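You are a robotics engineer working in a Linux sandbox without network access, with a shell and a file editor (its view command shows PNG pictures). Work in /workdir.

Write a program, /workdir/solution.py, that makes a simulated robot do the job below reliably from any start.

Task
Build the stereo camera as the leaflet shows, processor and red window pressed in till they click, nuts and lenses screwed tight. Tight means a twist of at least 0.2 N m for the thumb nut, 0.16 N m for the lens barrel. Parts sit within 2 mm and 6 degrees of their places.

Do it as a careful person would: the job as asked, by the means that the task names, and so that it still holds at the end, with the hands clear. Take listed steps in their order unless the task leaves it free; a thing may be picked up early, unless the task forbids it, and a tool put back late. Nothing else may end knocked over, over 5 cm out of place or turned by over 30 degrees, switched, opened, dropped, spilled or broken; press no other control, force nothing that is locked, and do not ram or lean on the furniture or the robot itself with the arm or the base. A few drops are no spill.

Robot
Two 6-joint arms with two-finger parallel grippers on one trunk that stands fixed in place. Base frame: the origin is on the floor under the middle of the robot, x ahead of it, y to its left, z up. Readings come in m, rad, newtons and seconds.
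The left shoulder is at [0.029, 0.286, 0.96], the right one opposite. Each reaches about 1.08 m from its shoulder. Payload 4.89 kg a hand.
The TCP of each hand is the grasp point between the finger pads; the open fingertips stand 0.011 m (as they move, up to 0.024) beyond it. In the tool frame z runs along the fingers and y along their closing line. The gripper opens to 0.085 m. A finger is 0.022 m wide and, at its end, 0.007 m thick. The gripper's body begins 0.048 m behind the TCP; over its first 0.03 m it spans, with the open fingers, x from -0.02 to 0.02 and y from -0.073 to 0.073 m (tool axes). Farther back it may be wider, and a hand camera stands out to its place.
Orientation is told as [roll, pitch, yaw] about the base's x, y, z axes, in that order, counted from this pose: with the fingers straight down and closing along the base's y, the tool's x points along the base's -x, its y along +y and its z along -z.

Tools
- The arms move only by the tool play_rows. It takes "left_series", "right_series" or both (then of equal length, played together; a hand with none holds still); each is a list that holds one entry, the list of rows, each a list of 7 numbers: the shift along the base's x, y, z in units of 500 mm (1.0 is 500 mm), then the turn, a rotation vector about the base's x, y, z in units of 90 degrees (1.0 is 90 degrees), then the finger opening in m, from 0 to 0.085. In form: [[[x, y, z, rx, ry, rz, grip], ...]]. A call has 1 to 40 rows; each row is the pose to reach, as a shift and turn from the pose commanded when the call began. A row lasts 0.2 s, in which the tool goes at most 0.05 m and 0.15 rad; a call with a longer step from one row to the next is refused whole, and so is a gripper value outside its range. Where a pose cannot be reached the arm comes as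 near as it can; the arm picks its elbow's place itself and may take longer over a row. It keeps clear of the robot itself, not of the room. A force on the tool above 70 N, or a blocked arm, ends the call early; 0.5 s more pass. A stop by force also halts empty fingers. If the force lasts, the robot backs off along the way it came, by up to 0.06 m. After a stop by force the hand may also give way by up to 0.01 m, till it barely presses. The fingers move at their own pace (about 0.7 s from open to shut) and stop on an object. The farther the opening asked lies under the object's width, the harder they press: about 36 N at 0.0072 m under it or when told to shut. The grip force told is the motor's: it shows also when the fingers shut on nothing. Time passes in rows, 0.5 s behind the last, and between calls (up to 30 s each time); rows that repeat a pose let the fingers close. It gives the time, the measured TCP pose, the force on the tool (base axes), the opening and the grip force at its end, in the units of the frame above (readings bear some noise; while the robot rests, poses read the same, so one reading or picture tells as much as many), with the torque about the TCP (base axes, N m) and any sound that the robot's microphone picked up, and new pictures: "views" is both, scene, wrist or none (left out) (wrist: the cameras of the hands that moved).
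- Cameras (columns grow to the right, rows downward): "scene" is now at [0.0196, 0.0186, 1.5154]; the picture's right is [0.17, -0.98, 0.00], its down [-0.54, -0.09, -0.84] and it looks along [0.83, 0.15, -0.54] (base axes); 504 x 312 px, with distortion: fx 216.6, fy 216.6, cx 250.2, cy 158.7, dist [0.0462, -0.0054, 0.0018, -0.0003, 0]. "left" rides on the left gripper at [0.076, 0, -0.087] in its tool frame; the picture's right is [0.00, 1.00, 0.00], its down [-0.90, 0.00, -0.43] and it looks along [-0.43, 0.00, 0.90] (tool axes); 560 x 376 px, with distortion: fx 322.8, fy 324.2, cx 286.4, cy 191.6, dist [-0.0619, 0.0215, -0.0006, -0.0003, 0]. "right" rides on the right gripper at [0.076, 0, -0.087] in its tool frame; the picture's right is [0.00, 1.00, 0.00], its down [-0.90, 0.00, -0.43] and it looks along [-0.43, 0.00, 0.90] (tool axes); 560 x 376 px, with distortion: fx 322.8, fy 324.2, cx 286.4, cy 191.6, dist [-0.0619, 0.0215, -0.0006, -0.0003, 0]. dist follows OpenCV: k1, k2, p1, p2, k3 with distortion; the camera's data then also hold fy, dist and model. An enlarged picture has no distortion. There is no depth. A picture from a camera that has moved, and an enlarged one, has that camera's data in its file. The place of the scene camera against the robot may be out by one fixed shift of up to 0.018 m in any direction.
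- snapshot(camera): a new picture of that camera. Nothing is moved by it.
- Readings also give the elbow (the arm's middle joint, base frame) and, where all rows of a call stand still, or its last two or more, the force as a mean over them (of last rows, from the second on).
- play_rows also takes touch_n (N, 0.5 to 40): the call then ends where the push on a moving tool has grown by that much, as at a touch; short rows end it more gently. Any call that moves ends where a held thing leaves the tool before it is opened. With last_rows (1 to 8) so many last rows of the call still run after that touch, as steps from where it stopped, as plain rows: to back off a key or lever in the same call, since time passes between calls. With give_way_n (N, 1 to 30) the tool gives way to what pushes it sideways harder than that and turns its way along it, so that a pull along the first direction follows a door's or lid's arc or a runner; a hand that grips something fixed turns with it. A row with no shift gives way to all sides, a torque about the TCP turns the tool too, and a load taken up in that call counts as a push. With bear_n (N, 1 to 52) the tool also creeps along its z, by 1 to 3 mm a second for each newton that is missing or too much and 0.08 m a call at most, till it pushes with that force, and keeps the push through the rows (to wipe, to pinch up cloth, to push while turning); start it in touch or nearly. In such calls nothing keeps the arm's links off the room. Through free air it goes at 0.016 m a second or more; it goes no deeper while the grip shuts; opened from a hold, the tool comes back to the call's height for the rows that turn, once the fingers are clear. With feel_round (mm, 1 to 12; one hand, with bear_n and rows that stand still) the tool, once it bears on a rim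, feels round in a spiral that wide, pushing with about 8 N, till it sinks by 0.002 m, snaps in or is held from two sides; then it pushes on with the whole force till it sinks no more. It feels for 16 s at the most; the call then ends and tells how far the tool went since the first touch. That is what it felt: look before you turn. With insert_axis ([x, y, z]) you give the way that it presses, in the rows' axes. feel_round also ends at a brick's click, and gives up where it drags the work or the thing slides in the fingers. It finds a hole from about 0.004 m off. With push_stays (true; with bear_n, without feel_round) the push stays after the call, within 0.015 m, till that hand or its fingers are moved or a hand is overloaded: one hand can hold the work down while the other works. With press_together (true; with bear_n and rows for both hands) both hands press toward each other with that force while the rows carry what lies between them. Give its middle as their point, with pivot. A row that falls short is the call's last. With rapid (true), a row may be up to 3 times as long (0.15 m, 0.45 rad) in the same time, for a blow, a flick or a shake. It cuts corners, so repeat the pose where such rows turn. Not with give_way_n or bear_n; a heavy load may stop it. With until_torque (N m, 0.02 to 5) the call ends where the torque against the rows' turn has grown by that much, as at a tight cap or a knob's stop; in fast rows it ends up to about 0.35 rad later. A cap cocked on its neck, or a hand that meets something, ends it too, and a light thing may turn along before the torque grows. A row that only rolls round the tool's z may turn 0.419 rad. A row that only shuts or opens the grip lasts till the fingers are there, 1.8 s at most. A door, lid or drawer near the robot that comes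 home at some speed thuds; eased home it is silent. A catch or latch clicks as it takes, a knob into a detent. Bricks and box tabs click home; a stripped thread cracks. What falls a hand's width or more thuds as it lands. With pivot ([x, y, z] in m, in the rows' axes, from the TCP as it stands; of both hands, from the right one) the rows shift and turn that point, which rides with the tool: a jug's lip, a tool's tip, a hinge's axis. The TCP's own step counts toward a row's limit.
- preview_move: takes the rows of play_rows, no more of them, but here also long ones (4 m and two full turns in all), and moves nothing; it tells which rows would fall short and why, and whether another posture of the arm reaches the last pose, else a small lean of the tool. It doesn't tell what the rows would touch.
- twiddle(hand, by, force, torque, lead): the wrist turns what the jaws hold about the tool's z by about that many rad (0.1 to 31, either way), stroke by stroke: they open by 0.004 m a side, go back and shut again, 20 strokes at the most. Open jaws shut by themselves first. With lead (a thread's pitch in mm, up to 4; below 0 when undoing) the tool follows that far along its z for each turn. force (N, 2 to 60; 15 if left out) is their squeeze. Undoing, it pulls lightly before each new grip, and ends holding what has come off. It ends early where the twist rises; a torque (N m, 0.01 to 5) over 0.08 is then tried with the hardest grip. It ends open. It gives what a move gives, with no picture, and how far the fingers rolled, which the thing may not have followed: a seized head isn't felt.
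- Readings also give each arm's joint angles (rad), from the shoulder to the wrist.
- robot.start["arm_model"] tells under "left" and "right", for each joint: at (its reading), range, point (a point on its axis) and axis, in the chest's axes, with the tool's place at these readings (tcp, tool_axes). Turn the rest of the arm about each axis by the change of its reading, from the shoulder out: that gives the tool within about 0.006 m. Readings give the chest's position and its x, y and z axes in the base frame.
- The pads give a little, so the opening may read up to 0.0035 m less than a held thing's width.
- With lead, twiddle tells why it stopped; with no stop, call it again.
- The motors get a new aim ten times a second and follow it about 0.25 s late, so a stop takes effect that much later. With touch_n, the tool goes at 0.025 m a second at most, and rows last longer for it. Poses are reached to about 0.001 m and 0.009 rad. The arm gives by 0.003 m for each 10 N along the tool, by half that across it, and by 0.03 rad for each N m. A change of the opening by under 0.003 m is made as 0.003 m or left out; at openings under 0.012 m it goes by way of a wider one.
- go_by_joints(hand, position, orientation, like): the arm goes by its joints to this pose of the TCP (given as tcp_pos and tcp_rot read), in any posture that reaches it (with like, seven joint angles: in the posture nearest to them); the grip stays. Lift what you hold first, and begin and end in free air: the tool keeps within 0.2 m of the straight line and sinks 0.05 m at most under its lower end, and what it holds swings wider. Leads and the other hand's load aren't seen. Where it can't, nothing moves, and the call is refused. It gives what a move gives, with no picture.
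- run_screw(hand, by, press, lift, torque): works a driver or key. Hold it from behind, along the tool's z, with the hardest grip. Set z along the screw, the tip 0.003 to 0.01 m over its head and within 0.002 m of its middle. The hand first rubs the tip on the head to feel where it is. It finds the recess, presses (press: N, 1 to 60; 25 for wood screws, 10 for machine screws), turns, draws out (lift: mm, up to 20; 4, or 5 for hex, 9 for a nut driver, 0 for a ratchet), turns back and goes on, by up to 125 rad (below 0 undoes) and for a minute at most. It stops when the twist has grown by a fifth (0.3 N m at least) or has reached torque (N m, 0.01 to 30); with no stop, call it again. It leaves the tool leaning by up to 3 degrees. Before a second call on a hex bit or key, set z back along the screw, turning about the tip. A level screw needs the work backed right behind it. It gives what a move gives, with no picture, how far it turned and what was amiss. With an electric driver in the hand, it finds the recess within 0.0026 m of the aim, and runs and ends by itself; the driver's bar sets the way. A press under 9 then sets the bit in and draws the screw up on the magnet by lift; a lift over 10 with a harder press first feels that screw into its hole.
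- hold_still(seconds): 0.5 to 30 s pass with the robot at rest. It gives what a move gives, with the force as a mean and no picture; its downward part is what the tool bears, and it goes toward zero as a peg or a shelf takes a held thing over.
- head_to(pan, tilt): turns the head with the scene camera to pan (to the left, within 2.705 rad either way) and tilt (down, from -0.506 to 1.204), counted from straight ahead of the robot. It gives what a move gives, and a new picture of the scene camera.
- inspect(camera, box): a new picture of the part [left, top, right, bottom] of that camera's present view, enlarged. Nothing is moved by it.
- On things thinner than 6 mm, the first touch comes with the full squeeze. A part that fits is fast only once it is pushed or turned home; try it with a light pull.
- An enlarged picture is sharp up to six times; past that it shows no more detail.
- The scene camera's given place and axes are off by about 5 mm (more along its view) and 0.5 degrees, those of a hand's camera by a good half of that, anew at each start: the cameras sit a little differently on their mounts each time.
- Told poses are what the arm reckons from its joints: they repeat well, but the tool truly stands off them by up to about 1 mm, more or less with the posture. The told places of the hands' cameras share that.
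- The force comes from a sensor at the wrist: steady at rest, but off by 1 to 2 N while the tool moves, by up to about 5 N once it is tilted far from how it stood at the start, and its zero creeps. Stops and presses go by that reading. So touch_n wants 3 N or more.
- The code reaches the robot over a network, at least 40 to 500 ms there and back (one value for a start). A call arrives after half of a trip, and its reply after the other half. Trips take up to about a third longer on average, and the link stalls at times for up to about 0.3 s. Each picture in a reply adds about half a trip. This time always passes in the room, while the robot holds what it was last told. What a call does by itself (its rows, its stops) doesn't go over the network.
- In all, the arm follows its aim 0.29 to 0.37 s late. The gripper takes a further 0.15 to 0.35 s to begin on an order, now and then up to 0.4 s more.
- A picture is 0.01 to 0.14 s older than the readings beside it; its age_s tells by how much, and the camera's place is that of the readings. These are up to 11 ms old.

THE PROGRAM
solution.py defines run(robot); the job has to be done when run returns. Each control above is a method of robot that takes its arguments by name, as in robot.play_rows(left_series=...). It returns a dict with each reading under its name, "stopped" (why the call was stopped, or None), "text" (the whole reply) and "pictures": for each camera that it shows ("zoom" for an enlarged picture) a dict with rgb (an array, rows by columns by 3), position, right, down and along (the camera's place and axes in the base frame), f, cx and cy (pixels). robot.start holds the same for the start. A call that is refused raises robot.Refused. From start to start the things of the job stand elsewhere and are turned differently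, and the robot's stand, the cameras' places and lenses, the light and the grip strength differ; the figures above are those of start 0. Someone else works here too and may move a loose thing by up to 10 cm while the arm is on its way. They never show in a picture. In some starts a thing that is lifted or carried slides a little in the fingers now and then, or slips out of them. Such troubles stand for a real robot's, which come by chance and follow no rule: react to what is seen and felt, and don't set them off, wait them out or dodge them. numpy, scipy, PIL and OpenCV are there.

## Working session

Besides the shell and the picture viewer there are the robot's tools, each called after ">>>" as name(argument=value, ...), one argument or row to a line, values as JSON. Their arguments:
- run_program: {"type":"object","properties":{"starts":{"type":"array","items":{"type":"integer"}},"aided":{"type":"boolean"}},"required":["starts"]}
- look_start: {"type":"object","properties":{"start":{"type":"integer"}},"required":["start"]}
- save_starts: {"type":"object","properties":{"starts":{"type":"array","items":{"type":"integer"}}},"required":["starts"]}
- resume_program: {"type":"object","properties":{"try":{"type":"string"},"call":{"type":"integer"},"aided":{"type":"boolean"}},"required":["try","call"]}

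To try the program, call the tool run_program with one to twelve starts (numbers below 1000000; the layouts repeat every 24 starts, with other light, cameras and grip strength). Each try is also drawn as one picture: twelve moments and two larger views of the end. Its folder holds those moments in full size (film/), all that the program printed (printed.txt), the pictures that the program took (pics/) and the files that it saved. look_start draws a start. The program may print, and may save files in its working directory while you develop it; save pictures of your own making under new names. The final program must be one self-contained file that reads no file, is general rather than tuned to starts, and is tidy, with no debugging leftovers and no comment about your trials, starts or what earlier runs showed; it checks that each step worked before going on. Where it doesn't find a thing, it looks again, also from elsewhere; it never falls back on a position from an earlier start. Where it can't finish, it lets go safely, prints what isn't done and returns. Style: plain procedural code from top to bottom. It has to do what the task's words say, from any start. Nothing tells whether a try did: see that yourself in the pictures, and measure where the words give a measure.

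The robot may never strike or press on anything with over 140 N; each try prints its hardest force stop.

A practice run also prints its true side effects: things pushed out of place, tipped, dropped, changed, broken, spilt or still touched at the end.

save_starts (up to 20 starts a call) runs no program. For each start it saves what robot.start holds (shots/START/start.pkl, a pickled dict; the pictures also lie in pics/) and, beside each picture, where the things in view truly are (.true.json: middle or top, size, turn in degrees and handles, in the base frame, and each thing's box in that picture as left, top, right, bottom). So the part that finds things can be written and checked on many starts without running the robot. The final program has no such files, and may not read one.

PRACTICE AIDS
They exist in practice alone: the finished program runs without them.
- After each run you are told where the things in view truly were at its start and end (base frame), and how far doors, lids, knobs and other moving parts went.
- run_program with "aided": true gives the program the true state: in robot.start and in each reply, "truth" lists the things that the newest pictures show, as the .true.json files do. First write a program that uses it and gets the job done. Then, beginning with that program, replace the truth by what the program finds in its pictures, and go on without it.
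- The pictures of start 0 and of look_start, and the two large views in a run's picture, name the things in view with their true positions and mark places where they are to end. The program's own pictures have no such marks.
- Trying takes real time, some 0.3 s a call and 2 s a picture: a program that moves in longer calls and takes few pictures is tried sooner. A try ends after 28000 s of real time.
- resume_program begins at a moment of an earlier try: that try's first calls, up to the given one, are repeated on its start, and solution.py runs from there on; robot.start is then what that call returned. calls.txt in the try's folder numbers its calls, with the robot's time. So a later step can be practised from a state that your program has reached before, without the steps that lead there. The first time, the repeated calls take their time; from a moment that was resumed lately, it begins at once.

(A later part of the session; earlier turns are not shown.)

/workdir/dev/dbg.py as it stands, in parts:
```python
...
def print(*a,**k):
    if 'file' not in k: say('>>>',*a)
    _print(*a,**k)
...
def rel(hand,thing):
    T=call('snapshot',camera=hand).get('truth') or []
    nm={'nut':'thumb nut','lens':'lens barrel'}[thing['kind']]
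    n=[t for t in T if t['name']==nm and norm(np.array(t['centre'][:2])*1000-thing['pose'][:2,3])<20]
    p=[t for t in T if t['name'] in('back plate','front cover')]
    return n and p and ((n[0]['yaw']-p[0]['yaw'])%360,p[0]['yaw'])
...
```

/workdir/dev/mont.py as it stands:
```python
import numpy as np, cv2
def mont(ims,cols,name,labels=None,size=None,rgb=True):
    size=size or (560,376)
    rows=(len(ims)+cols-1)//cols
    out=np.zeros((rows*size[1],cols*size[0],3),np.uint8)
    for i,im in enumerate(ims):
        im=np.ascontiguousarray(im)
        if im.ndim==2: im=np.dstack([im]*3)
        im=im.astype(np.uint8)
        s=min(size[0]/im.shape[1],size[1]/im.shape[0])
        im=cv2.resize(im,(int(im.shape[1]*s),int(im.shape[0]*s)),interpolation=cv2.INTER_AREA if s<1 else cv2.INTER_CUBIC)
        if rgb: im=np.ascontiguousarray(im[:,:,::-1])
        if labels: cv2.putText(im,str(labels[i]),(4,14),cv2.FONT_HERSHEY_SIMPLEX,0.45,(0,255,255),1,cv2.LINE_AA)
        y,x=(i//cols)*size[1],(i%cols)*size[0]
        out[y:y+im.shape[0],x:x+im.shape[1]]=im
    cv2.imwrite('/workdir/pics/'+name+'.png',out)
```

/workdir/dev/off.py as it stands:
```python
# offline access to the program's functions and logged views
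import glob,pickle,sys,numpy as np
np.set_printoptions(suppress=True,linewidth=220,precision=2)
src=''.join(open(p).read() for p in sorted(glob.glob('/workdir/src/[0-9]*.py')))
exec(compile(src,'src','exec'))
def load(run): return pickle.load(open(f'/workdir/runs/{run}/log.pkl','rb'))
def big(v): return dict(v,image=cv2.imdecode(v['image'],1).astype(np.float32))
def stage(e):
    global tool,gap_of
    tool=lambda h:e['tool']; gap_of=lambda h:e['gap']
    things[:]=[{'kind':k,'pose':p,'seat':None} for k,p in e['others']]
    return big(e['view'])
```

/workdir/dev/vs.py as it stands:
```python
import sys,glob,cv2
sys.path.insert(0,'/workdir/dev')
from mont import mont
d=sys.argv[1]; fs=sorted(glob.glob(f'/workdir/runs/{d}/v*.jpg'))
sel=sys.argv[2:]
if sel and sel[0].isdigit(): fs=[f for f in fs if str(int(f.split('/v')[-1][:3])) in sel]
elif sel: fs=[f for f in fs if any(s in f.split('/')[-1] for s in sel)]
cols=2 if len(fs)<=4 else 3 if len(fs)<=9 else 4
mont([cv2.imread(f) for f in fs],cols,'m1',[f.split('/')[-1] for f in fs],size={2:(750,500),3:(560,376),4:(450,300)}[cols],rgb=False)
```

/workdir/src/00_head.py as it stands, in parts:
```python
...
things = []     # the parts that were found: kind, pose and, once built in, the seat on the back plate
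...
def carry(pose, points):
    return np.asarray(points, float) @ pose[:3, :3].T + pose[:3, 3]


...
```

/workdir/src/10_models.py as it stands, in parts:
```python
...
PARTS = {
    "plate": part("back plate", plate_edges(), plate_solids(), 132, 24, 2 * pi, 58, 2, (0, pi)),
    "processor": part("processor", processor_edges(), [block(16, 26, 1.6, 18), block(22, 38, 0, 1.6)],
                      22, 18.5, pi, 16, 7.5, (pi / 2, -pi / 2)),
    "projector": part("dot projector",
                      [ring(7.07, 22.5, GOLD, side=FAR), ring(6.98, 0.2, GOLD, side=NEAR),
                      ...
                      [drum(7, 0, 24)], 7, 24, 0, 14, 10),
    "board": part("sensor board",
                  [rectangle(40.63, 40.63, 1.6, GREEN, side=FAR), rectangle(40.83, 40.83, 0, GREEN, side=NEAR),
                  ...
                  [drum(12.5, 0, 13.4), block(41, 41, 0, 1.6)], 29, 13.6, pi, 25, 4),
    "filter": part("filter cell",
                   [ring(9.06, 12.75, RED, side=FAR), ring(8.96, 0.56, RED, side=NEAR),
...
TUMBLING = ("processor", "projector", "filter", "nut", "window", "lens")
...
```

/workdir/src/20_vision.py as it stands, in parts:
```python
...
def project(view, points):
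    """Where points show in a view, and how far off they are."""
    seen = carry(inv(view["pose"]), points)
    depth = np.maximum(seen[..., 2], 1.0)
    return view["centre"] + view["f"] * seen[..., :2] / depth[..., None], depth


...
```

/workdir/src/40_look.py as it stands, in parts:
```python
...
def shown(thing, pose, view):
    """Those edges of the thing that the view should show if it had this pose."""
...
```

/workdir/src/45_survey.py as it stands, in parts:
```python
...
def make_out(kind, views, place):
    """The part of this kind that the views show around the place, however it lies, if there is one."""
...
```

View /workdir/pics/m1.png

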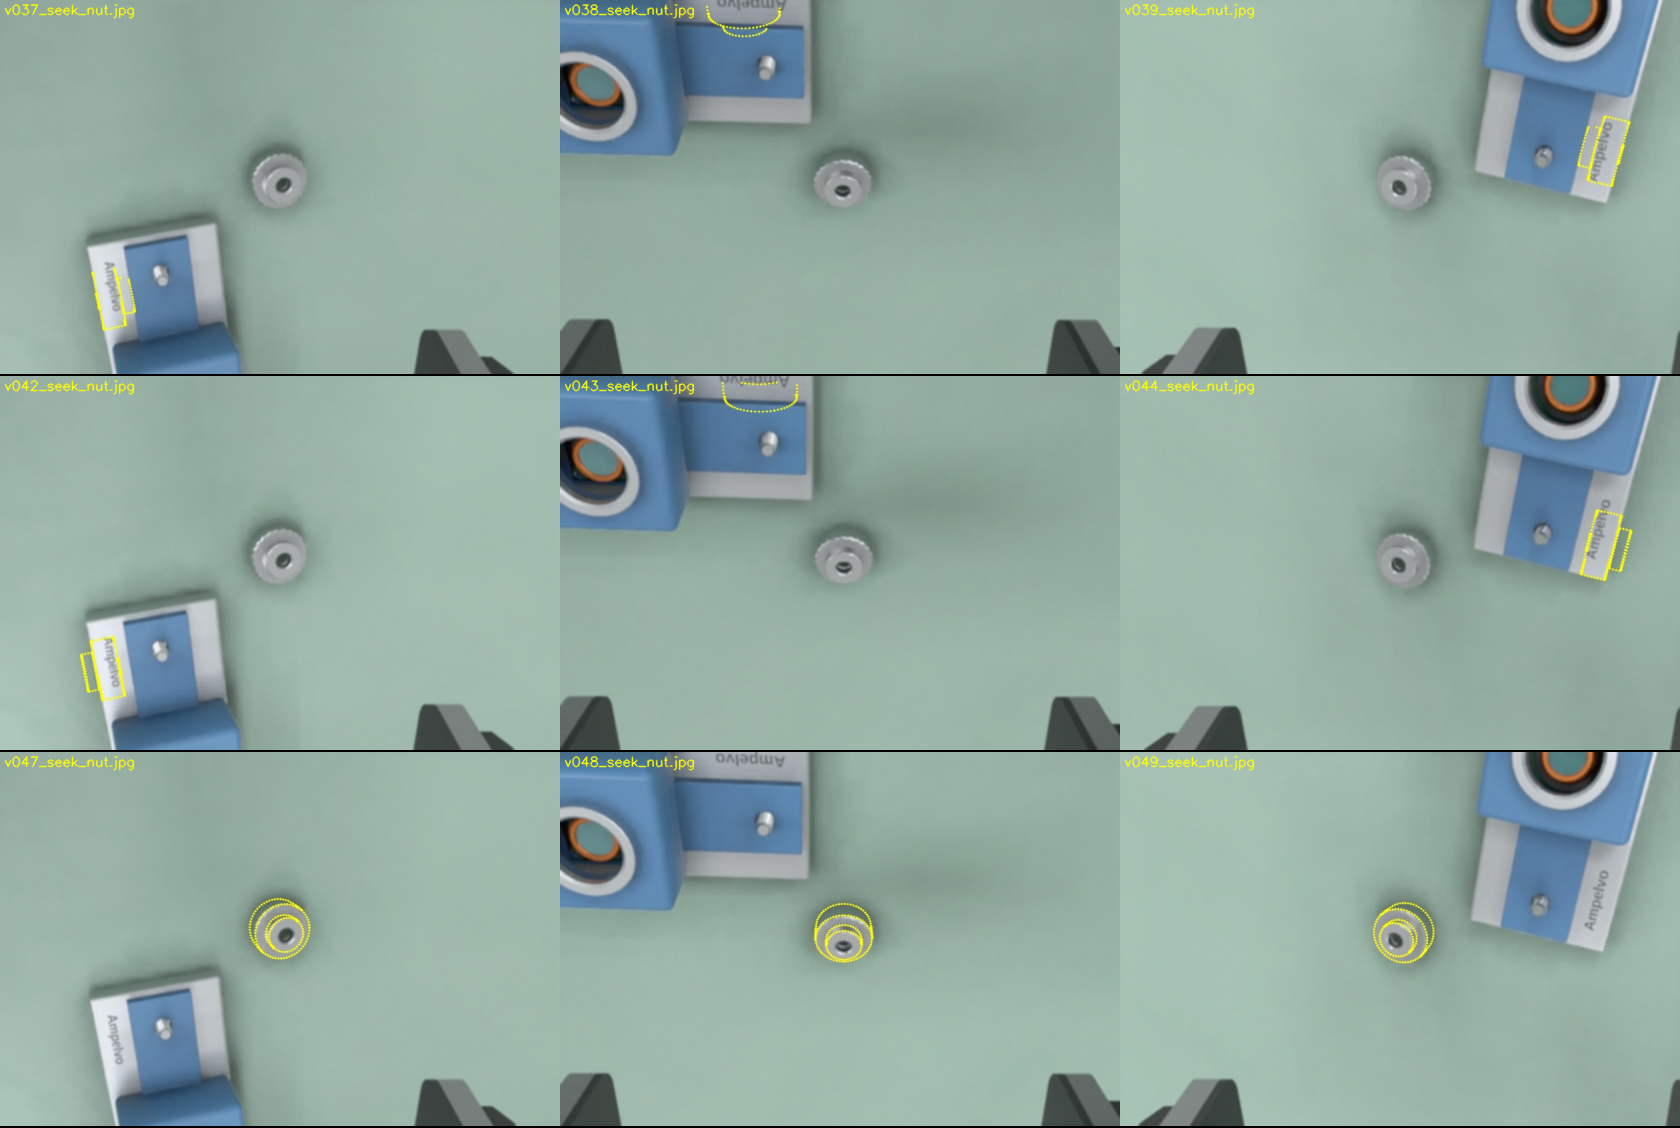

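```bash
cd /workdir; cat > /tmp/nv.py <<'EOF'
exec(open('/workdir/dev/off.py').read())
L=[e for e in load('057_start145') if e['kind']=='seek' and e['shot'] in (47,51)]
rows=[]
for e in L:
    row=[]
    for v in e['views']:
        v=big(v); at=project(v,carry(e['pose'],7.5*Z))[0].round().astype(int)
        im=cv2.resize(v['image'][at[1]-45:at[1]+45,at[0]-45:at[0]+45],None,fx=6,fy=6,interpolation=cv2.INTER_CUBIC)
        im=np.clip((im-60)*1.8,0,255).astype(np.uint8)
        things[:]=e['things']
        for p in project(v,carry(e['pose'],shown({'kind':'nut','seat':None},e['pose'],v)[:,0]))[0]:
            cv2.circle(im,tuple(((p-at+45+0.5)*6-0.5).round().astype(int)),1,(255,255,0),-1)
        row.append(im)
    rows.append(np.hstack(row))
cv2.imwrite('/workdir/pics/m1.png',np.vstack(rows)[:,:,::-1])
EOF
python3 /tmp/nv.py; sed -n 1,95p src/10_models.py
```

```text
# ---------------------------------------------------------------- What the parts look like
# An edge is sampled as rows of five vectors: the point, the edge's direction, the way out of the
# part, the way it has to face the camera to be seen, and the tint that is stronger inside than outside.

ANY = np.zeros(3)
LIGHT = np.ones(3) / 3
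DARK = -LIGHT
RED = np.array([1, -1, 0])
GOLD = np.array([0.7, 0.3, -1])
GREEN = np.array([-1, 1.5, -0.7])
BLUE = np.array([-1, -0.2, 1.1])
PURPLE = np.array([0.4, -1.1, 0.6])
VIOLET = np.array([-0.3, -0.9, 1])
GREY = np.array([1.2, -1.4, 0.5])
REDDER, GREENER, BLUER = np.eye(3)
NEAR, FAR = 1, -1


def ring(radius, z, tint, at=(0, 0), side=0, hole=False):
    count = int(np.clip(5 * radius, 20, 60))
    angles = (np.arange(count) + 0.5) * 2 * pi / count
    radial = np.column_stack([np.cos(angles), np.sin(angles), np.zeros(count)])
    out = -radial if hole else radial
    return np.stack([radial * radius + [*at, z], np.cross(Z, radial), out, side * out, np.tile(tint, (count, 1))], 1)


def line(start, end, out, tint, side=0, step=2.0):
    start, end = np.array(start, float), np.array(end, float)
    length = norm(end - start)
    count = max(2, round(length / step))
    points = start + np.outer((np.arange(count) + 0.5) / count, end - start)
    vectors = (end - start) / length, out, side * out, tint
    return np.stack([points, *(np.tile(vector, (count, 1)) for vector in vectors)], 1)


def rectangle(sx, sy, z, tint, at=(0, 0), side=0, step=2.0, trim=1.0):
    lines = []
    for out, along, across, length in ((X, Y, sx, sy), (-X, Y, sx, sy), (Y, X, sy, sx), (-Y, X, sy, sx)):
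        middle, half = [*at, z] + out * across / 2, along * (length / 2 - trim)
        lines.append(line(middle - half, middle + half, out, tint, side, step))
    return np.concatenate(lines)


def plate_edges():
    edges = [rectangle(257.7, 57, 9, GREY, step=4, trim=3),
             ring(10.48, 17.2, DARK, (18, 0), FAR), ring(10.48, 10, DARK, (18, 0), NEAR),
             rectangle(18, 32, 11.25, DARK, (-19, 0), FAR), rectangle(18, 32, 10, DARK, (-19, 0), NEAR)]
    for s in (1, -1):
        edges += [rectangle(30.3, 30.3, 11.1, VIOLET, (55 * s, 0), FAR, trim=3),
                  rectangle(30.3, 30.3, 10, DARK, (55 * s, 0), NEAR, trim=3)]
        for z, side in ((10, NEAR), (16.35, FAR)):
            edges += [line((13.7 * s - 19, -10, z), (13.7 * s - 19, 10, z), s * X, DARK, side),
                      line((-24, 21.7 * s, z), (-14, 21.7 * s, z), s * Y, DARK, side)]
    return edges


def plate_solids():
    solids = [block(258, 58, 0, 9), drum(10.5, 9, 17.2, (18, 0))]
    for s in (1, -1):
        solids += [drum(3, 9, 24, (113 * s, 0)), block(2.2, 23, 9, 16.3, (12.6 * s - 19, 0)),
                   block(13, 2.2, 9, 16.3, (-19, 20.6 * s))]
        solids += [drum(1.5, 9, 18, (x + 16.5 * s, 16.5 * s)) for x in (55, -55)]
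    return solids


def processor_edges():
    edges = [rectangle(22, 37.8, z, PURPLE, side=side, step=1.3) for z, side in ((1.6, FAR), (0, NEAR))]
    for s in (1, -1):
        edges.append(line((7.84 * s, -11, 18.15), (7.84 * s, 11, 18.15), s * X, PURPLE, FAR))
        edges += [line((fin - 0.4, 13 * s, 18.15), (fin + 0.4, 13 * s, 18.15), s * Y, PURPLE, FAR)
                  for fin in 3.57 * np.arange(-2, 3)]
    return edges


def cover_edges():
    edges = [rectangle(160.2, 53.4, 27.9, BLUE, side=FAR, step=5, trim=4),
             rectangle(159.2, 52.3, 0, BLUE, side=NEAR, step=5, trim=4)]
    for x, outer, inner, top in ((55, 16.74, 12.6, 34.5), (-55, 16.74, 12.6, 34.5), (18, 10.94, 7.18, 31.5)):
        edges += [ring(outer, top, REDDER, (x, 0)), ring(inner, top - 0.6, REDDER, (x, 0), NEAR, hole=True),
                  ring(inner + 0.4, top, REDDER, (x, 0), FAR, hole=True)]
    for s in (1, -1):
        edges.append(ring(3.53, 4.3, BLUER, (113 * s, 0), hole=True))
        for z, side in ((4.3, FAR), (0, NEAR)):
            edges.append(line((127 * s, -12, z), (127 * s, 12, z), s * X, BLUE, side))
            edges += [line((90 * s, 13.9 * t, z), (125 * s, 13.9 * t, z), t * Y, BLUE, side, 3) for t in (1, -1)]
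    return edges


def part(name, edges, solids, radius, height, period, width, grip_at, grip_yaws=np.arange(24) * pi / 12):
    """The first two edges are the part's outline, the others are marks on it. The period is the turn after which
    it is the same again: 0 for a round one. It is held by its first solid, across its width, with the fingertips
    at the height grip_at and the tool at one of the yaws."""
    return {"name": name, "edges": np.concatenate(edges), "marks": np.concatenate(edges[2:]),
            "solids": np.array(solids), "corners": np.concatenate([corners_of(solid) for solid in solids]),
            "radius": radius, "height": height, "period": period, "long": radius > 100,
```

View /workdir/pics/m1.png

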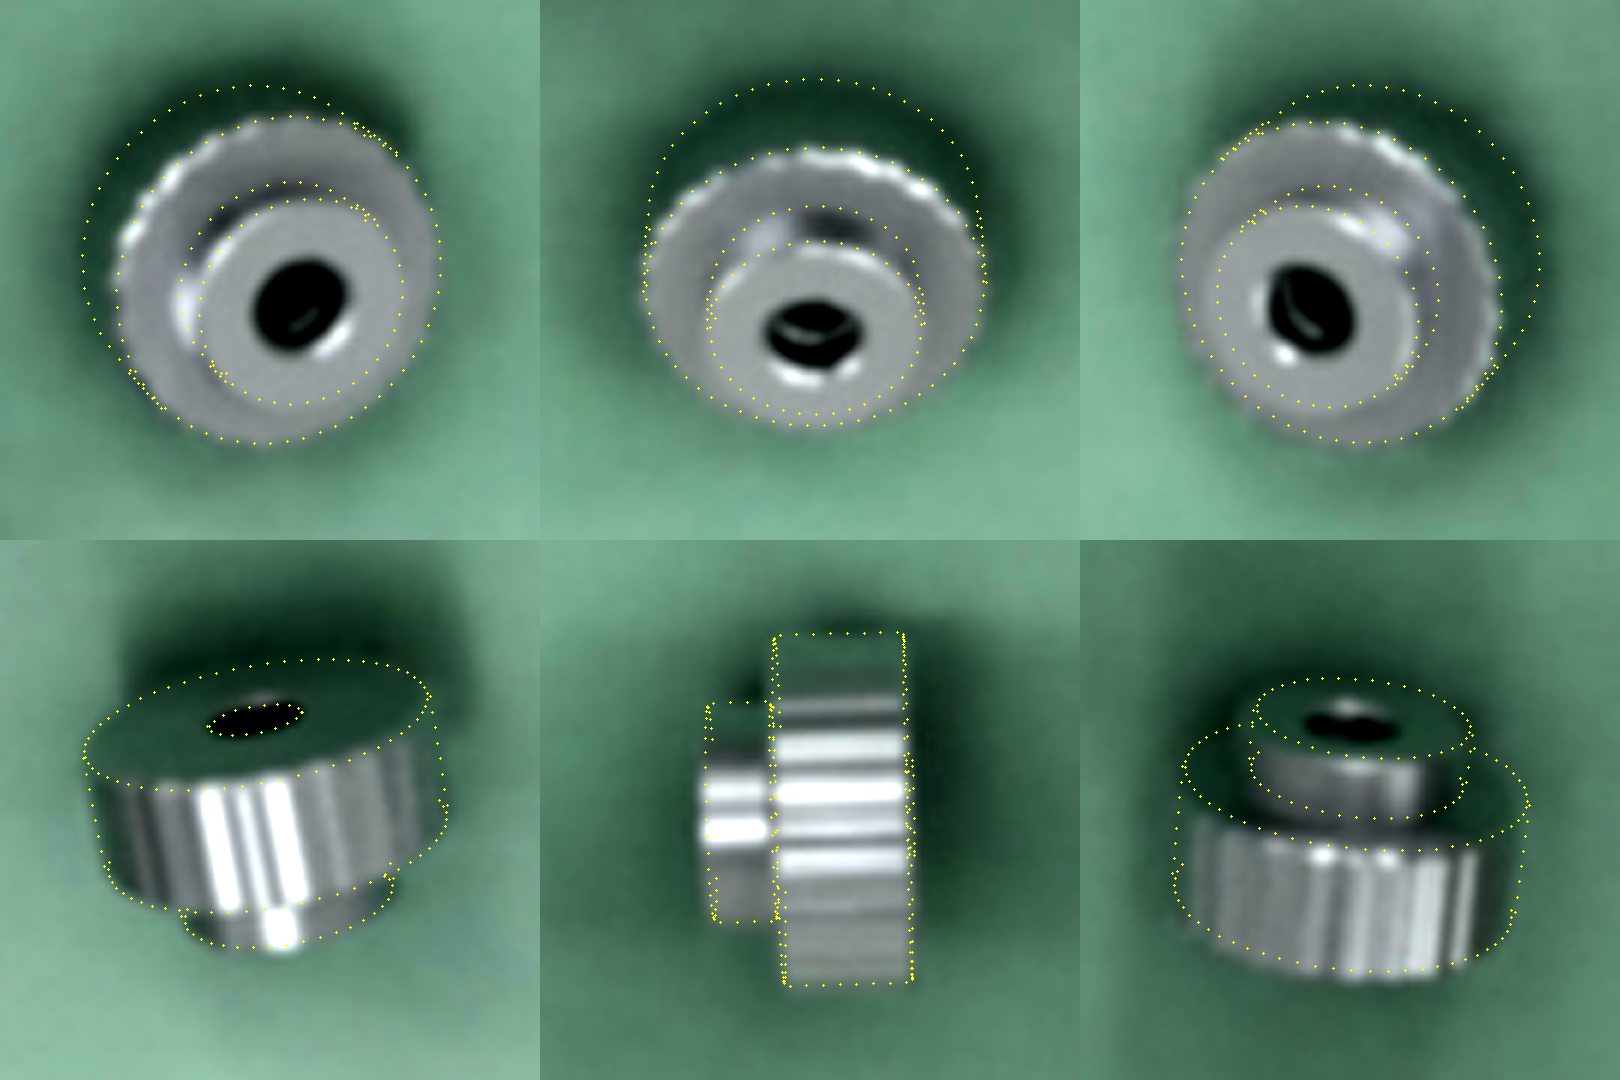

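```bash
cd /workdir; grep -H "make_out" runs/*/trace.txt | grep -v "\*(.\... t[0-9] " | sed 's/runs.//; s/.trace.txt:.*make_out//' | cut -c1-200 | awk '{print}' | tail -90; cat /tmp/mc0.txt /tmp/mc1.txt | grep -c ok; grep  FAIL /tmp/mc?.txt
```

```text
036_start25 44 board [817.  43.] 3s 
036_start25 56 window [775.  97.] 8s - *(0.48 t86 [781.  97. 751.])
036_start25 60 window [724. 163.] 2s 
036_start25 67 lens [738.  90.] 35s - *(0.54 t89 [737.  92. 756.]) - - - (0.38 t178 [813.  44. 760.]) - -
036_start25 72 lens [740.  92.] 37s - *(0.48 t89 [736.  92. 757.]) - - - - - (0.36 t178 [813.  44. 760.])
036_start25 75 lens [751.  83.] 43s - *(0.56 t89 [737.  92. 757.]) - - - - - -
036_start25 80 lens [739.  92.] 40s - *(0.52 t89 [737.  92. 756.]) - - - - - -
036_start25 83 lens [751.  83.] 43s - *(0.55 t89 [737.  92. 757.]) - - - (0.36 t37 [821.  45. 759.]) - -
036_start27 18 processor [888. 285.] 76s - *(0.60 t95 [890. 286. 748.]) - - - (0.36 t96 [893. 289. 743.]) - -
036_start27 22 processor [700. 260.] 67s - *(0.75 t100 [699. 260. 748.]) - - (0.39 t33 [692. 260. 754.]) - - -
036_start27 25 processor [700. 251.] 73s - *(0.74 t100 [699. 260. 748.]) - - - (0.36 t44 [705. 263. 742.]) - -
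036_start27 36 projector [742.  56.] 9s - *(0.51 t89 [745.  56. 747.])
036_start27 47 board [840.  74.] 7s *(0.94 t18 [836.  75. 752.])
036_start27 61 nut [688. 379.] 9s - *(0.40 t34 [688. 380. 748.])
036_start27 68 nut [640. 320.] 24s - - - *(0.63 t178 [642. 319. 746.]) - - - -
036_start27 72 nut [801. 337.] 17s - - - *(0.57 t91 [800. 338. 752.]) - -
036_start27 75 nut [800. 333.] 18s - - - *(0.54 t91 [800. 338. 752.]) - -
036_start27 86 window [834. -83.] 14s - *(0.70 t86 [836. -83. 748.])
036_start27 97 lens [787. 511.] 24s - *(0.47 t179 [785. 510. 755.]) - -
036_start27 101 lens [799. 401.] 43s - *(0.53 t90 [798. 402. 756.]) - - - - - -
036_start27 104 lens [801. 416.] 38s - *(0.57 t89 [798. 402. 755.]) - - - - - -
036_start28 26 board [838.  48.] 10s *(0.94 t16 [836.  48. 752.])
036_start28 53 cover [856.  72.] 29s *(0.93 t15 [831.  92. 768.])
036_start28 56 cover [823.  92.] 25s *(0.90 t15 [832.  92. 767.])
037_start26 17 processor [786. 236.] 6s *(0.84 t13 [775. 241. 765.])
037_start26 38 board [712. 210.] 6s *(0.96 t16 [727. 209. 754.])
037_start26 41 board [734. 207.] 10s *(0.93 t16 [727. 209. 754.])
037_start26 68 cover [838. 229.] 32s -
037_start26 71 cover [800. 253.] 24s *(0.95 t14 [807. 251. 767.])
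037_start26 76 cover [837. 233.] 27s -
037_start26 79 cover [802. 252.] 31s *(0.97 t15 [804. 255. 768.])
037_start29 30 board [871. -17.] 6s *(0.92 t12 [849. -17. 761.])
037_start29 33 board [848. -18.] 8s *(0.96 t12 [849. -17. 761.])
037_start29 44 filter [844. 116.] 6s - *(0.63 t93 [841. 115. 748.])
037_start29 48 filter [714. 261.] 10s - *(0.69 t93 [715. 261. 748.]) - -
037_start29 59 nut [ 837. -136.] 27s - - - - - - - *(0.70 t178 [ 839. -138.  745.])
037_start29 63 nut [ 743. -101.] 24s - - - - - *(0.62 t90 [ 742. -101.  751.]) - -
037_start29 66 nut [ 740. -107.] 24s - - - - - *(0.59 t90 [ 742. -101.  751.]) - (0.38 t51 [806. -20. 751.])
037_start29 80 lens [ 843. -167.] 48s - *(0.41 t88 [ 837. -168.  755.]) - - - - - -
037_start29 84 lens [ 741. -322.] 43s - - - - - - - -
037_start29 87 lens [ 740. -336.] 41s - *(0.55 t89 [ 740. -322.  755.]) - - - - - -
037_start30 17 processor [703.  37.] 53s - *(0.69 t100 [704.  37. 748.]) - - - -
037_start30 46 nut [ 769. -252.] 7s - *(0.60 t179 [ 772. -251.  745.])
037_start30 50 nut [ 702. -264.] 10s - *(0.57 t89 [ 700. -262.  751.])
037_start30 53 nut [ 700. -267.] 9s - *(0.57 t90 [ 700. -262.  751.])
037_start30 57 nut [680.  60.] 24s - - - *(0.46 t77 [756.  17. 756.]) - - - -
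037_start30 66 window [ 719. -141.] 8s - *(0.64 t178 [ 722. -140.  746.])
037_start30 70 window [ 682. -264.] 10s (0.35 t36 [ 683. -261.  748.]) *(0.53 t91 [ 683. -263.  749.])
037_start30 73 window [ 680. -268.] 11s - *(0.52 t90 [ 684. -262.  750.])
037_start30 84 lens [843. -38.] 45s - *(0.44 t87 [839. -36. 756.]) - - - - - -
037_start30 88 lens [ 681. -125.] 42s - *(0.44 t88 [ 680. -124.  753.]) - - - - - -
037_start30 91 lens [ 681. -136.] 40s - - - - - - - -
037_start32 24 projector [ 831. -137.] 8s - *(0.56 t87 [ 833. -136.  747.])
037_start32 35 board [742. 135.] 8s *(0.88 t16 [751. 135. 751.])
037_start32 48 nut [836. 171.] 25s - - - - - - (0.75 t33 [836. 171. 749.]) *(0.76 t33 [836. 171. 749.])
037_start32 51 nut [835. 170.] 27s - - - - - - (0.77 t33 [836. 170. 750.]) *(0.77 t33 [836. 170. 750.])
037_start32 62 window [743.  53.] 9s - *(0.58 t177 [746.  53. 746.])
037_start32 66 window [694. 141.] 11s - *(0.62 t91 [695. 142. 751.])
037_start32 69 window [700. 147.] 7s - *(0.63 t90 [695. 141. 750.])
038_start26 98 window [868. 274.] 12s - *(0.75 t179 [870. 275. 746.])
038_start26 102 window [679. 238.] 11s (0.43 t34 [680. 239. 748.]) *(0.62 t89 [680. 238. 750.])
038_start30 118 lens [ 748. -192.] 50s - *(0.37 t178 [ 748. -194.  759.]) - - - (0.36 t41 [ 746. -203.  759.]) - -
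038_start30 122 lens [ 681. -260.] 55s - *(0.43 t87 [ 680. -257.  755.]) - - - - - -
041_start50 86 nut [ 751. -177.] 15s - *(0.71 t179 [ 752. -176.  745.])
041_start50 94 nut [ 715. -169.] 8s - *(0.43 t44 [ 719. -168.  748.])
041_start50 98 nut [ 718. -274.] 15s - *(0.65 t179 [ 720. -273.  745.])
041_start59 29 projector [ 666. -127.] 7s - *(0.50 t89 [ 667. -126.  746.])
041_start59 54 board [868. -90.] 8s *(0.54 t16 [865. -89. 752.])
043_start58 33 projector [729.  -7.] 7s - *(0.60 t85 [730.  -7. 747.])
043_start58 37 projector [ 722. -239.] 9s - *(0.66 t179 [ 720. -240.  752.])
043_start58 41 projector [ 778. -299.] 8s - *(0.66 t87 [ 780. -299.  747.])
043_start58 144 cover [858. 175.] 15s -
043_start58 177 cover [858. 176.] 16s -
051_start15 33 processor [818. 458.] 3s 
054_start125 114 lens [ 829. -132.] 15s - *(0.52 t88 [ 827. -132.  755.])
055_start132 17 processor [725. 235.] 21s - *(0.71 t100 [725. 234. 748.])
055_start132 21 processor [720. 300.] 16s - *(0.76 t100 [719. 301. 747.])
055_start133 124 lens [ 762. -199.] 30s - - - - - -
055_start133 177 lens [720.  -0.] 72s - - - - - - - - - -
055_start143 30 projector [624.  88.] 8s - *(0.55 t88 [625.  88. 746.])
056_start148 102 window [692.  12.] 8s (0.36 t41 [693.  13. 752.]) *(0.69 t179 [693.  12. 747.])
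056_start148 106 window [671. 178.] 11s (0.41 t35 [672. 179. 748.]) *(0.63 t91 [672. 178. 751.])
056_start148 111 window [677. 201.] 11s - *(0.68 t179 [678. 201. 747.])
056_start148 115 window [693. 278.] 14s (0.40 t35 [693. 279. 748.]) *(0.62 t90 [693. 278. 751.])
056_start148 120 window [735. 185.] 12s - *(0.62 t90 [735. 186. 751.])
057_start145 37 nut [886. 252.] 74s - *(0.42 t89 [807. 218. 754.]) - (0.39 t178 [884. 253. 752.]) - - - - - - - -
057_start145 42 nut [886. 252.] 56s - *(0.47 t90 [803. 224. 759.]) (0.43 t40 [892. 252. 747.]) (0.40 t178 [884. 252. 751.]) - - - (0.43 t89 [807. 209. 757.]) - - - -
057_start145 47 nut [885. 252.] 14s - (0.43 t90 [803. 224. 753.]) (0.36 t39 [891. 254. 748.]) *(0.59 t179 [889. 253. 744.])
057_start145 51 nut [715. 237.] 10s - *(0.56 t90 [713. 237. 750.])
057_start145 62 nut [868. 220.] 38s - *(0.36 t77 [860. 217. 753.]) - - - - - - - - - -
365
/tmp/mc0.txt:193 FAIL step 8 moves 18 setbacks 4 8s
```

```bash
cd /workdir; grep -v "STROKE\|settle\|landed\|until_torque" runs/057_start145/trace.txt | cut -c1-200 | sed -n 131,185p; python3 dev/vs.py 057_start145 62 63 64
```

```text
[1237 c552]       left {'touch_n': 4} p [720.2 175.7 763. ] F [-1.9 -0.6  2.7] T [ 0.35 -0.04  0.19] gap 25.5/40 row 12 (left hand): the force on the tool changed by as much as was a  load [ -46.74 -1
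[1237 c552] let_go p [720.2 175.7 763. ] F [-1.9 -0.6  2.7] T [ 0.35 -0.04  0.19] gap 25.5/40 row 12 (left hand): the force on the tool changed by as much as was a  load [ -46.74 -105.38   -0.04]
[1240 c554] forget nut [720.25 159.88 740.  ]
[1251 c557] look_around ('left', array([ 660.2,  160. , 1000.3]))
[1251 c559]   blob 54 [720. 159.] 24 -> nut [719.14 159.53] -0 [('nut', 0.97), ('window', 0.29), ('filter', 0.24)]
[1251 c559]    truth []
[1251 c559] forget nut [719.14 159.53 739.95]
[1267 c565]   make_out 55 nut [720. 160.] 3s *(0.89 t2 [720. 159. 745.])
[1267 c565]    truth []
[1267 c565] === step 8 nut -113
[1267 c565] pick ('left', 'nut', array([720.56, 159.55]), 'lean 0.00', 'posture', array([169.76,  -0.19,  -0.07]))
[1277 c568]    see 58 nut share 0.99 n 78 d [-0.62  0.18 -0.04] [-0.    0.02  0.  ] at [719.95 159.72 739.96]
[1283 c572]    see 59 nut share 0.85 n 74 d [ 0.12 -0.06 -0.02] [-0.02  0.03 -0.  ] at [720.06 159.67 739.93]
[1283 c572]    route [[720, 160], [759, 260], [839, 300], [858, 221]]
[1295 c576]       left {} p [858.4 220.6 823.8] F [-0.4  0.5 -0.1] T [-0.06 -0.04  0.  ] gap 0.0/22 row 9 (left hand): the held thing left the tool; the commanded pose i  load [-112.64   31.12   56.71
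[1295 c576] let_go p [858.4 220.6 823.8] F [-0.4  0.5 -0.1] T [-0.06 -0.04  0.  ] gap 0.0/22 row 9 (left hand): the held thing left the tool; the commanded pose i  load [-112.64   31.12   56.71]
[1297 c577] forget nut [859.11 220.71 796.44]
[1297 c577] >>> Setback: the thumb nut slipped out of the fingers
[1297 c577] take_stock 
[1303 c581]    see 60 cover share 0.98 n 458 d [-0.17 -0.13 -0.15] [ 0.   -0.07 -0.03] at [823.7  109.43 749.85]
[1306 c582] look_around ('left', array([ 799. ,  220.6, 1000.3]))
[1306 c584]   blob 61 [868. 220.] 20 -> None None None [('nut', 0.21), ('lens', 0.16), ('window', 0.14)]
[1306 c584]    odd [[868.0, 220.0]]
[1306 c584]    truth []
[1322 c590]   make_out 62 nut [868. 220.] 38s - *(0.36 t77 [860. 217. 753.]) - - - - - - - - - -
[1322 c590]    truth []
[1322 c590] way_up nut left tilt 77 -> 99 tool z [ 0.2  -0.29 -0.93] [-0.   -0.11 -0.99] opening (np.float64(25.6), 8.0) spot [720.   232.58 755.08] 22s
[1365 c595] set_down ('left', array([720.  , 232.58]), '-151')
[1365 c595]    route [[863, 223], [888, 266], [804, 352], [720, 250]]
[1383 c601]       left {'touch_n': 4} p [720.  249.8 777.7] F [-0.4 -0.4  1.5] T [ 0.05 -0.1  -0.01] gap 25.5/40 row 11 (left hand): the force on the tool changed by as much as was a  load [-118.88 -1
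[1383 c601] let_go p [720.  249.8 777.7] F [-0.4 -0.4  1.5] T [ 0.05 -0.1  -0.01] gap 25.5/40 row 11 (left hand): the force on the tool changed by as much as was a  load [-118.88 -108.04   17.89]
[1385 c602] forget nut [720.23 232.32 757.6 ]
[1387 c603] forget nut [720.23 232.32 757.6 ]
[1393 c605] look_around ('left', array([ 660.5,  232.9, 1000.3]))
[1393 c607]   blob 65 [721. 225.] 25 -> nut [719.96 225.64] 0 [('nut', 0.99), ('window', 0.34), ('filter', 0.24)]
[1393 c607]    truth []
[1393 c607] === step 8 nut -113
[1393 c607] pick ('left', 'nut', array([719.96, 225.64]), 'lean 0.00', 'posture', array([169.77,  -0.09,   0.09]))
[1399 c610]    see 66 nut share 0.99 n 76 d [ 0.3   0.48 -0.06] [-0.    0.02  0.  ] at [720.26 226.12 739.94]
[1405 c614]    see 67 nut share 0.87 n 71 d [-0.11 -0.29 -0.  ] [-0.02  0.01 -0.  ] at [720.14 225.83 739.94]
[1405 c614]    route [[720, 226], [760, 260], [840, 300], [859, 221]]
[1417 c619]    see 68 plate share 1.00 n 43 d [-1.11  1.02 -0.04] [-0.02 -0.04  0.19] at [824.76 110.5  739.96]
[1417 c620]    see 69 nut share 0.83 n 71 d [-0.04 -0.05 -0.01] [-0.09  0.03 -0.  ] at [859.42 221.48 796.73]
[1423 c623]    see 70 nut share 0.82 n 71 d [ 0.02 -0.01 -0.  ] [-0.11  0.01 -0.  ] at [828.84 223.17 766.93]
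[1426 c624] let_go p [828.5 223.6 788.6] F [-0.8  0.   2.8] T [ 0.06 -0.05  0.01] gap 25.5/40   load [-113.13   -0.08   21.05]
[1428 c625] confirm ('nut', 21.3)
[1432 c628]    see 71 plate share 1.00 n 46 d [ 0.2  -0.43  0.08] [ 0.06  0.07 -0.13] at [824.33 110.31 740.08]
[1432 c629]    see 72 nut share 0.87 n 76 d [-0.4   0.14 -0.18] [0.03 0.31 0.  ] at [828.05 223.37 761.32]
[1432 c629]    truth []
[1557 c674] confirm ('nut', 14.3)
[1562 c677]    see 73 plate share 1.00 n 54 d [-0.12  0.04  0.09] [0.07 0.08 0.01] at [823.96 110.56 740.09]
[1562 c678]    see 74 nut share 0.91 n 77 d [ 0.08  0.21 -0.09] [0.01 0.24 0.  ] at [828.15 223.67 754.47]
[1562 c678]    truth []
[1569 c682]    see 75 cover share 0.99 n 444 d [ 1.23 -0.28 -0.06] [ 0.01 -0.04 -0.08] at [823.62 109.33 749.94]
[1569 c682] === step 9 window 18
```

View /workdir/pics/m1.png

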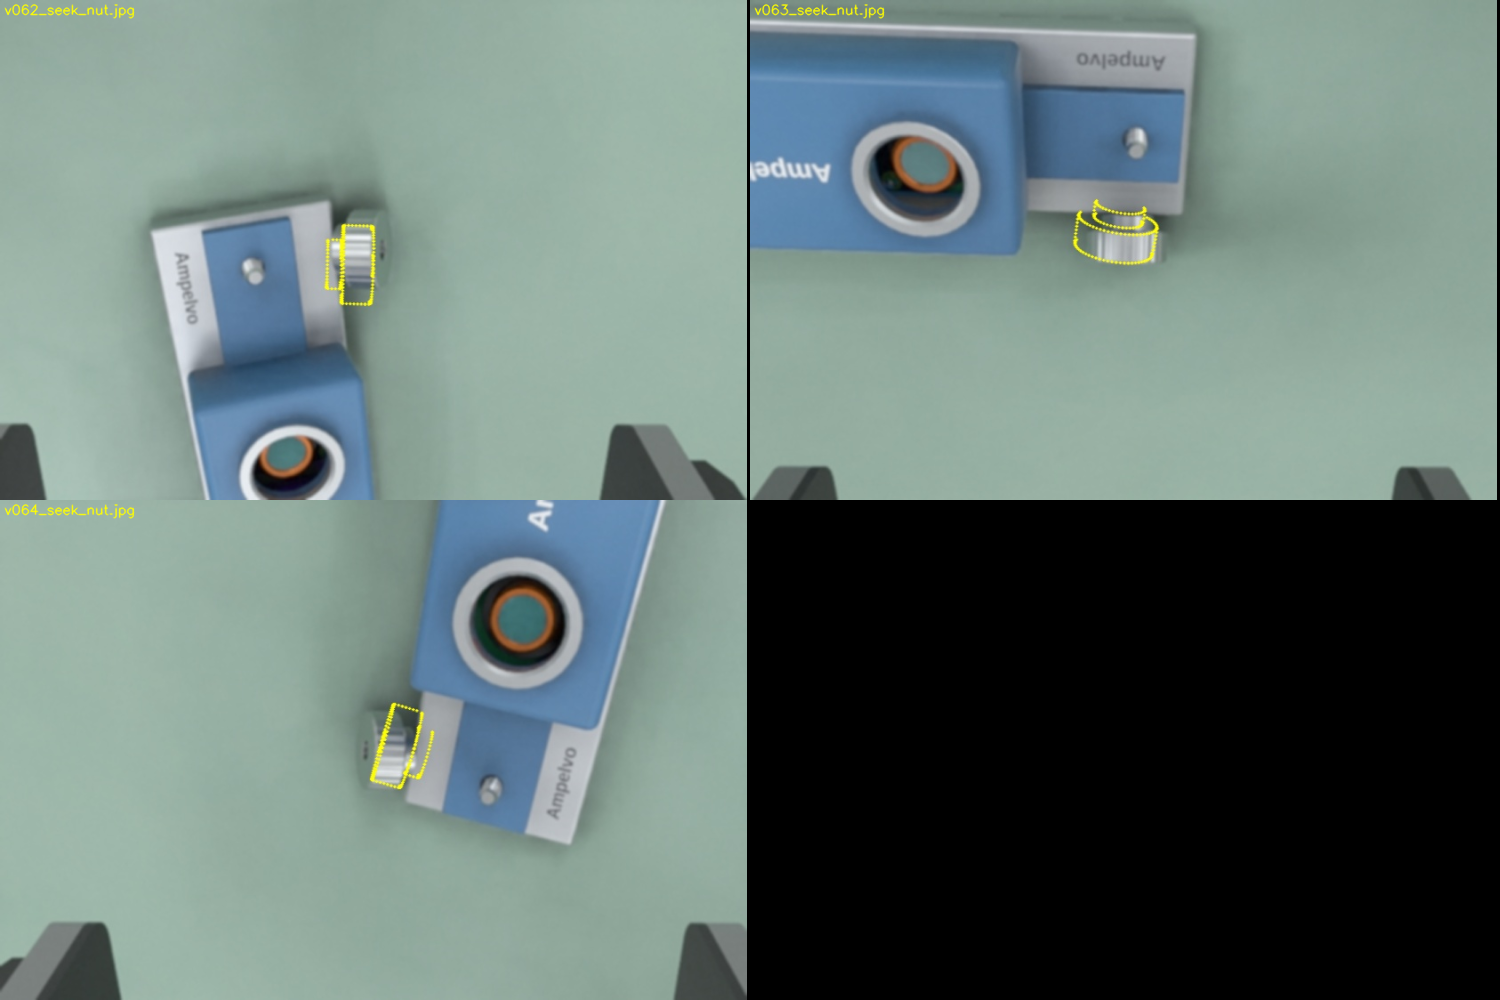

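```bash
cd /workdir; cat /tmp/mc0.txt /tmp/mc1.txt | grep -c ok; grep FAIL /tmp/mc?.txt; pkill -f dev/mc.py; cat > dev/mkseeks.py <<'EOF'
exec(open('/workdir/dev/off.py').read())
out=[]
for d in sorted(glob.glob('/workdir/runs/0[3-9]*')):
    if int(d.split('/')[-1][:3])<36: continue
    try: L=load(d.split('/')[-1])
    except Exception as x: continue
    for e in L:
        if e['kind']=='seek' and e['what'] in TUMBLING: out.append(dict(e,run=d.split('/')[-1]))
pickle.dump(out,open('/workdir/dev/seeks.pkl','wb')); print(len(out))
import collections
print(collections.Counter((e['what'],'none' if e['pose'] is None else 'up' if e['pose'][2,2]>.95 else 'tumbled',bool(e['truth'])) for e in out))
EOF
python3 dev/mkseeks.py
```

```text
379
/tmp/mc0.txt:193 FAIL step 8 moves 18 setbacks 4 8s
128
Counter({('nut', 'tumbled', True): 16, ('lens', 'tumbled', True): 14, ('processor', 'up', True): 12, ('window', 'tumbled', True): 10, ('projector', 'up', True): 9, ('lens', 'up', False): 8, ('projector', 'tumbled', True): 6, ('processor', 'tumbled', True): 5, ('nut', 'up', True): 5, ('window', 'up', True): 5, ('lens', 'up', True): 5, ('window', 'tumbled', False): 5, ('nut', 'tumbled', False): 5, ('nut', 'up', False): 4, ('processor', 'none', True): 2, ('filter', 'tumbled', True): 2, ('lens', 'none', True): 2, ('processor', 'tumbled', False): 2, ('processor', 'up', False): 2, ('lens', 'none', False): 2, ('projector', 'up', False): 2, ('window', 'none', False): 1, ('filter', 'up', True): 1, ('lens', 'tumbled', False): 1, ('projector', 'tumbled', False): 1, ('window', 'up', False): 1})
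```

```bash
cd /workdir; cat > dev/t_seek2.py <<'EOF'
# t_seek2.py part parts tag [patch.py] [kinds]
exec(open('/workdir/dev/off.py').read())
import time
NAMES={'processor':'processor','projector':'dot proje','board':'sensor bo','filter':'filter ce','nut':'thumb nut','window':'projector','lens':'lens barr'}
part_,parts_=map(int,sys.argv[1:3]); tag=sys.argv[3]
if len(sys.argv)>4 and sys.argv[4]!='-': exec(open(sys.argv[4]).read())
kinds=sys.argv[5].split(',') if len(sys.argv)>5 else TUMBLING
S=[(n,e) for n,e in enumerate(pickle.load(open('/workdir/dev/seeks.pkl','rb'))) if e['what'] in kinds and (e['pose'] is None or e['pose'][2,2]<0.95)]
res={}
for n,e in S[part_::parts_]:
    things[:]=e['things']; views=[big(v) for v in e['views']]; k=e['what']; t=time.process_time()
    SH=[]; _b=believable
    def believable(thing,views,share,_b=_b):
        r=_b(thing,views,share)
        if r: SH.append((share,thing['pose']))
        return r
    r=make_out(k,views,e['place']); believable=_b; tr=[x[1:] for x in e['truth'] if x[0]==NAMES[k]]
    share=r and max(s for s,p in SH if p is r['pose'])
    got=r and (*carry(r['pose'],PARTS[k]['height']/2*Z).round().astype(int).tolist(),int(np.degrees(np.arccos(np.clip(r['pose'][2,2],-1,1)))))
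    ok=(not r and not tr) or bool(r) and any(norm(np.subtract(got[:3],x[:3]))<4 and abs(got[3]-x[4])<9 for x in tr)
    print('%3d'%n,'ok ' if ok else 'BAD' if e['truth'] else ' ? ',e['run'],e['shot'],k,'%.2f'%(share or 0),got,[(*x[:3],x[4]) for x in tr],'%.0fs'%(time.process_time()-t),flush=True)
    res[n]=r and r['pose']
pickle.dump(res,open('/tmp/sk_%s_%d.pkl'%(tag,part_),'wb'))
EOF
cat > dev/ts.sh <<'EOF'
export OMP_NUM_THREADS=1 OPENBLAS_NUM_THREADS=1
python3 dev/t_seek2.py 0 2 "$@" > /tmp/sk_$1_0.txt 2>&1 &
python3 dev/t_seek2.py 1 2 "$@" > /tmp/sk_$1_1.txt 2>&1; wait
cat /tmp/sk_$1_?.txt | sort -n > /tmp/sk_$1.txt; cat /tmp/sk_$1.txt
EOF
bash dev/ts.sh base
```

```text
Still running in the background as job /tmp/bash_jobs.1000/cfbd9542ef90 (pid 11742).
```

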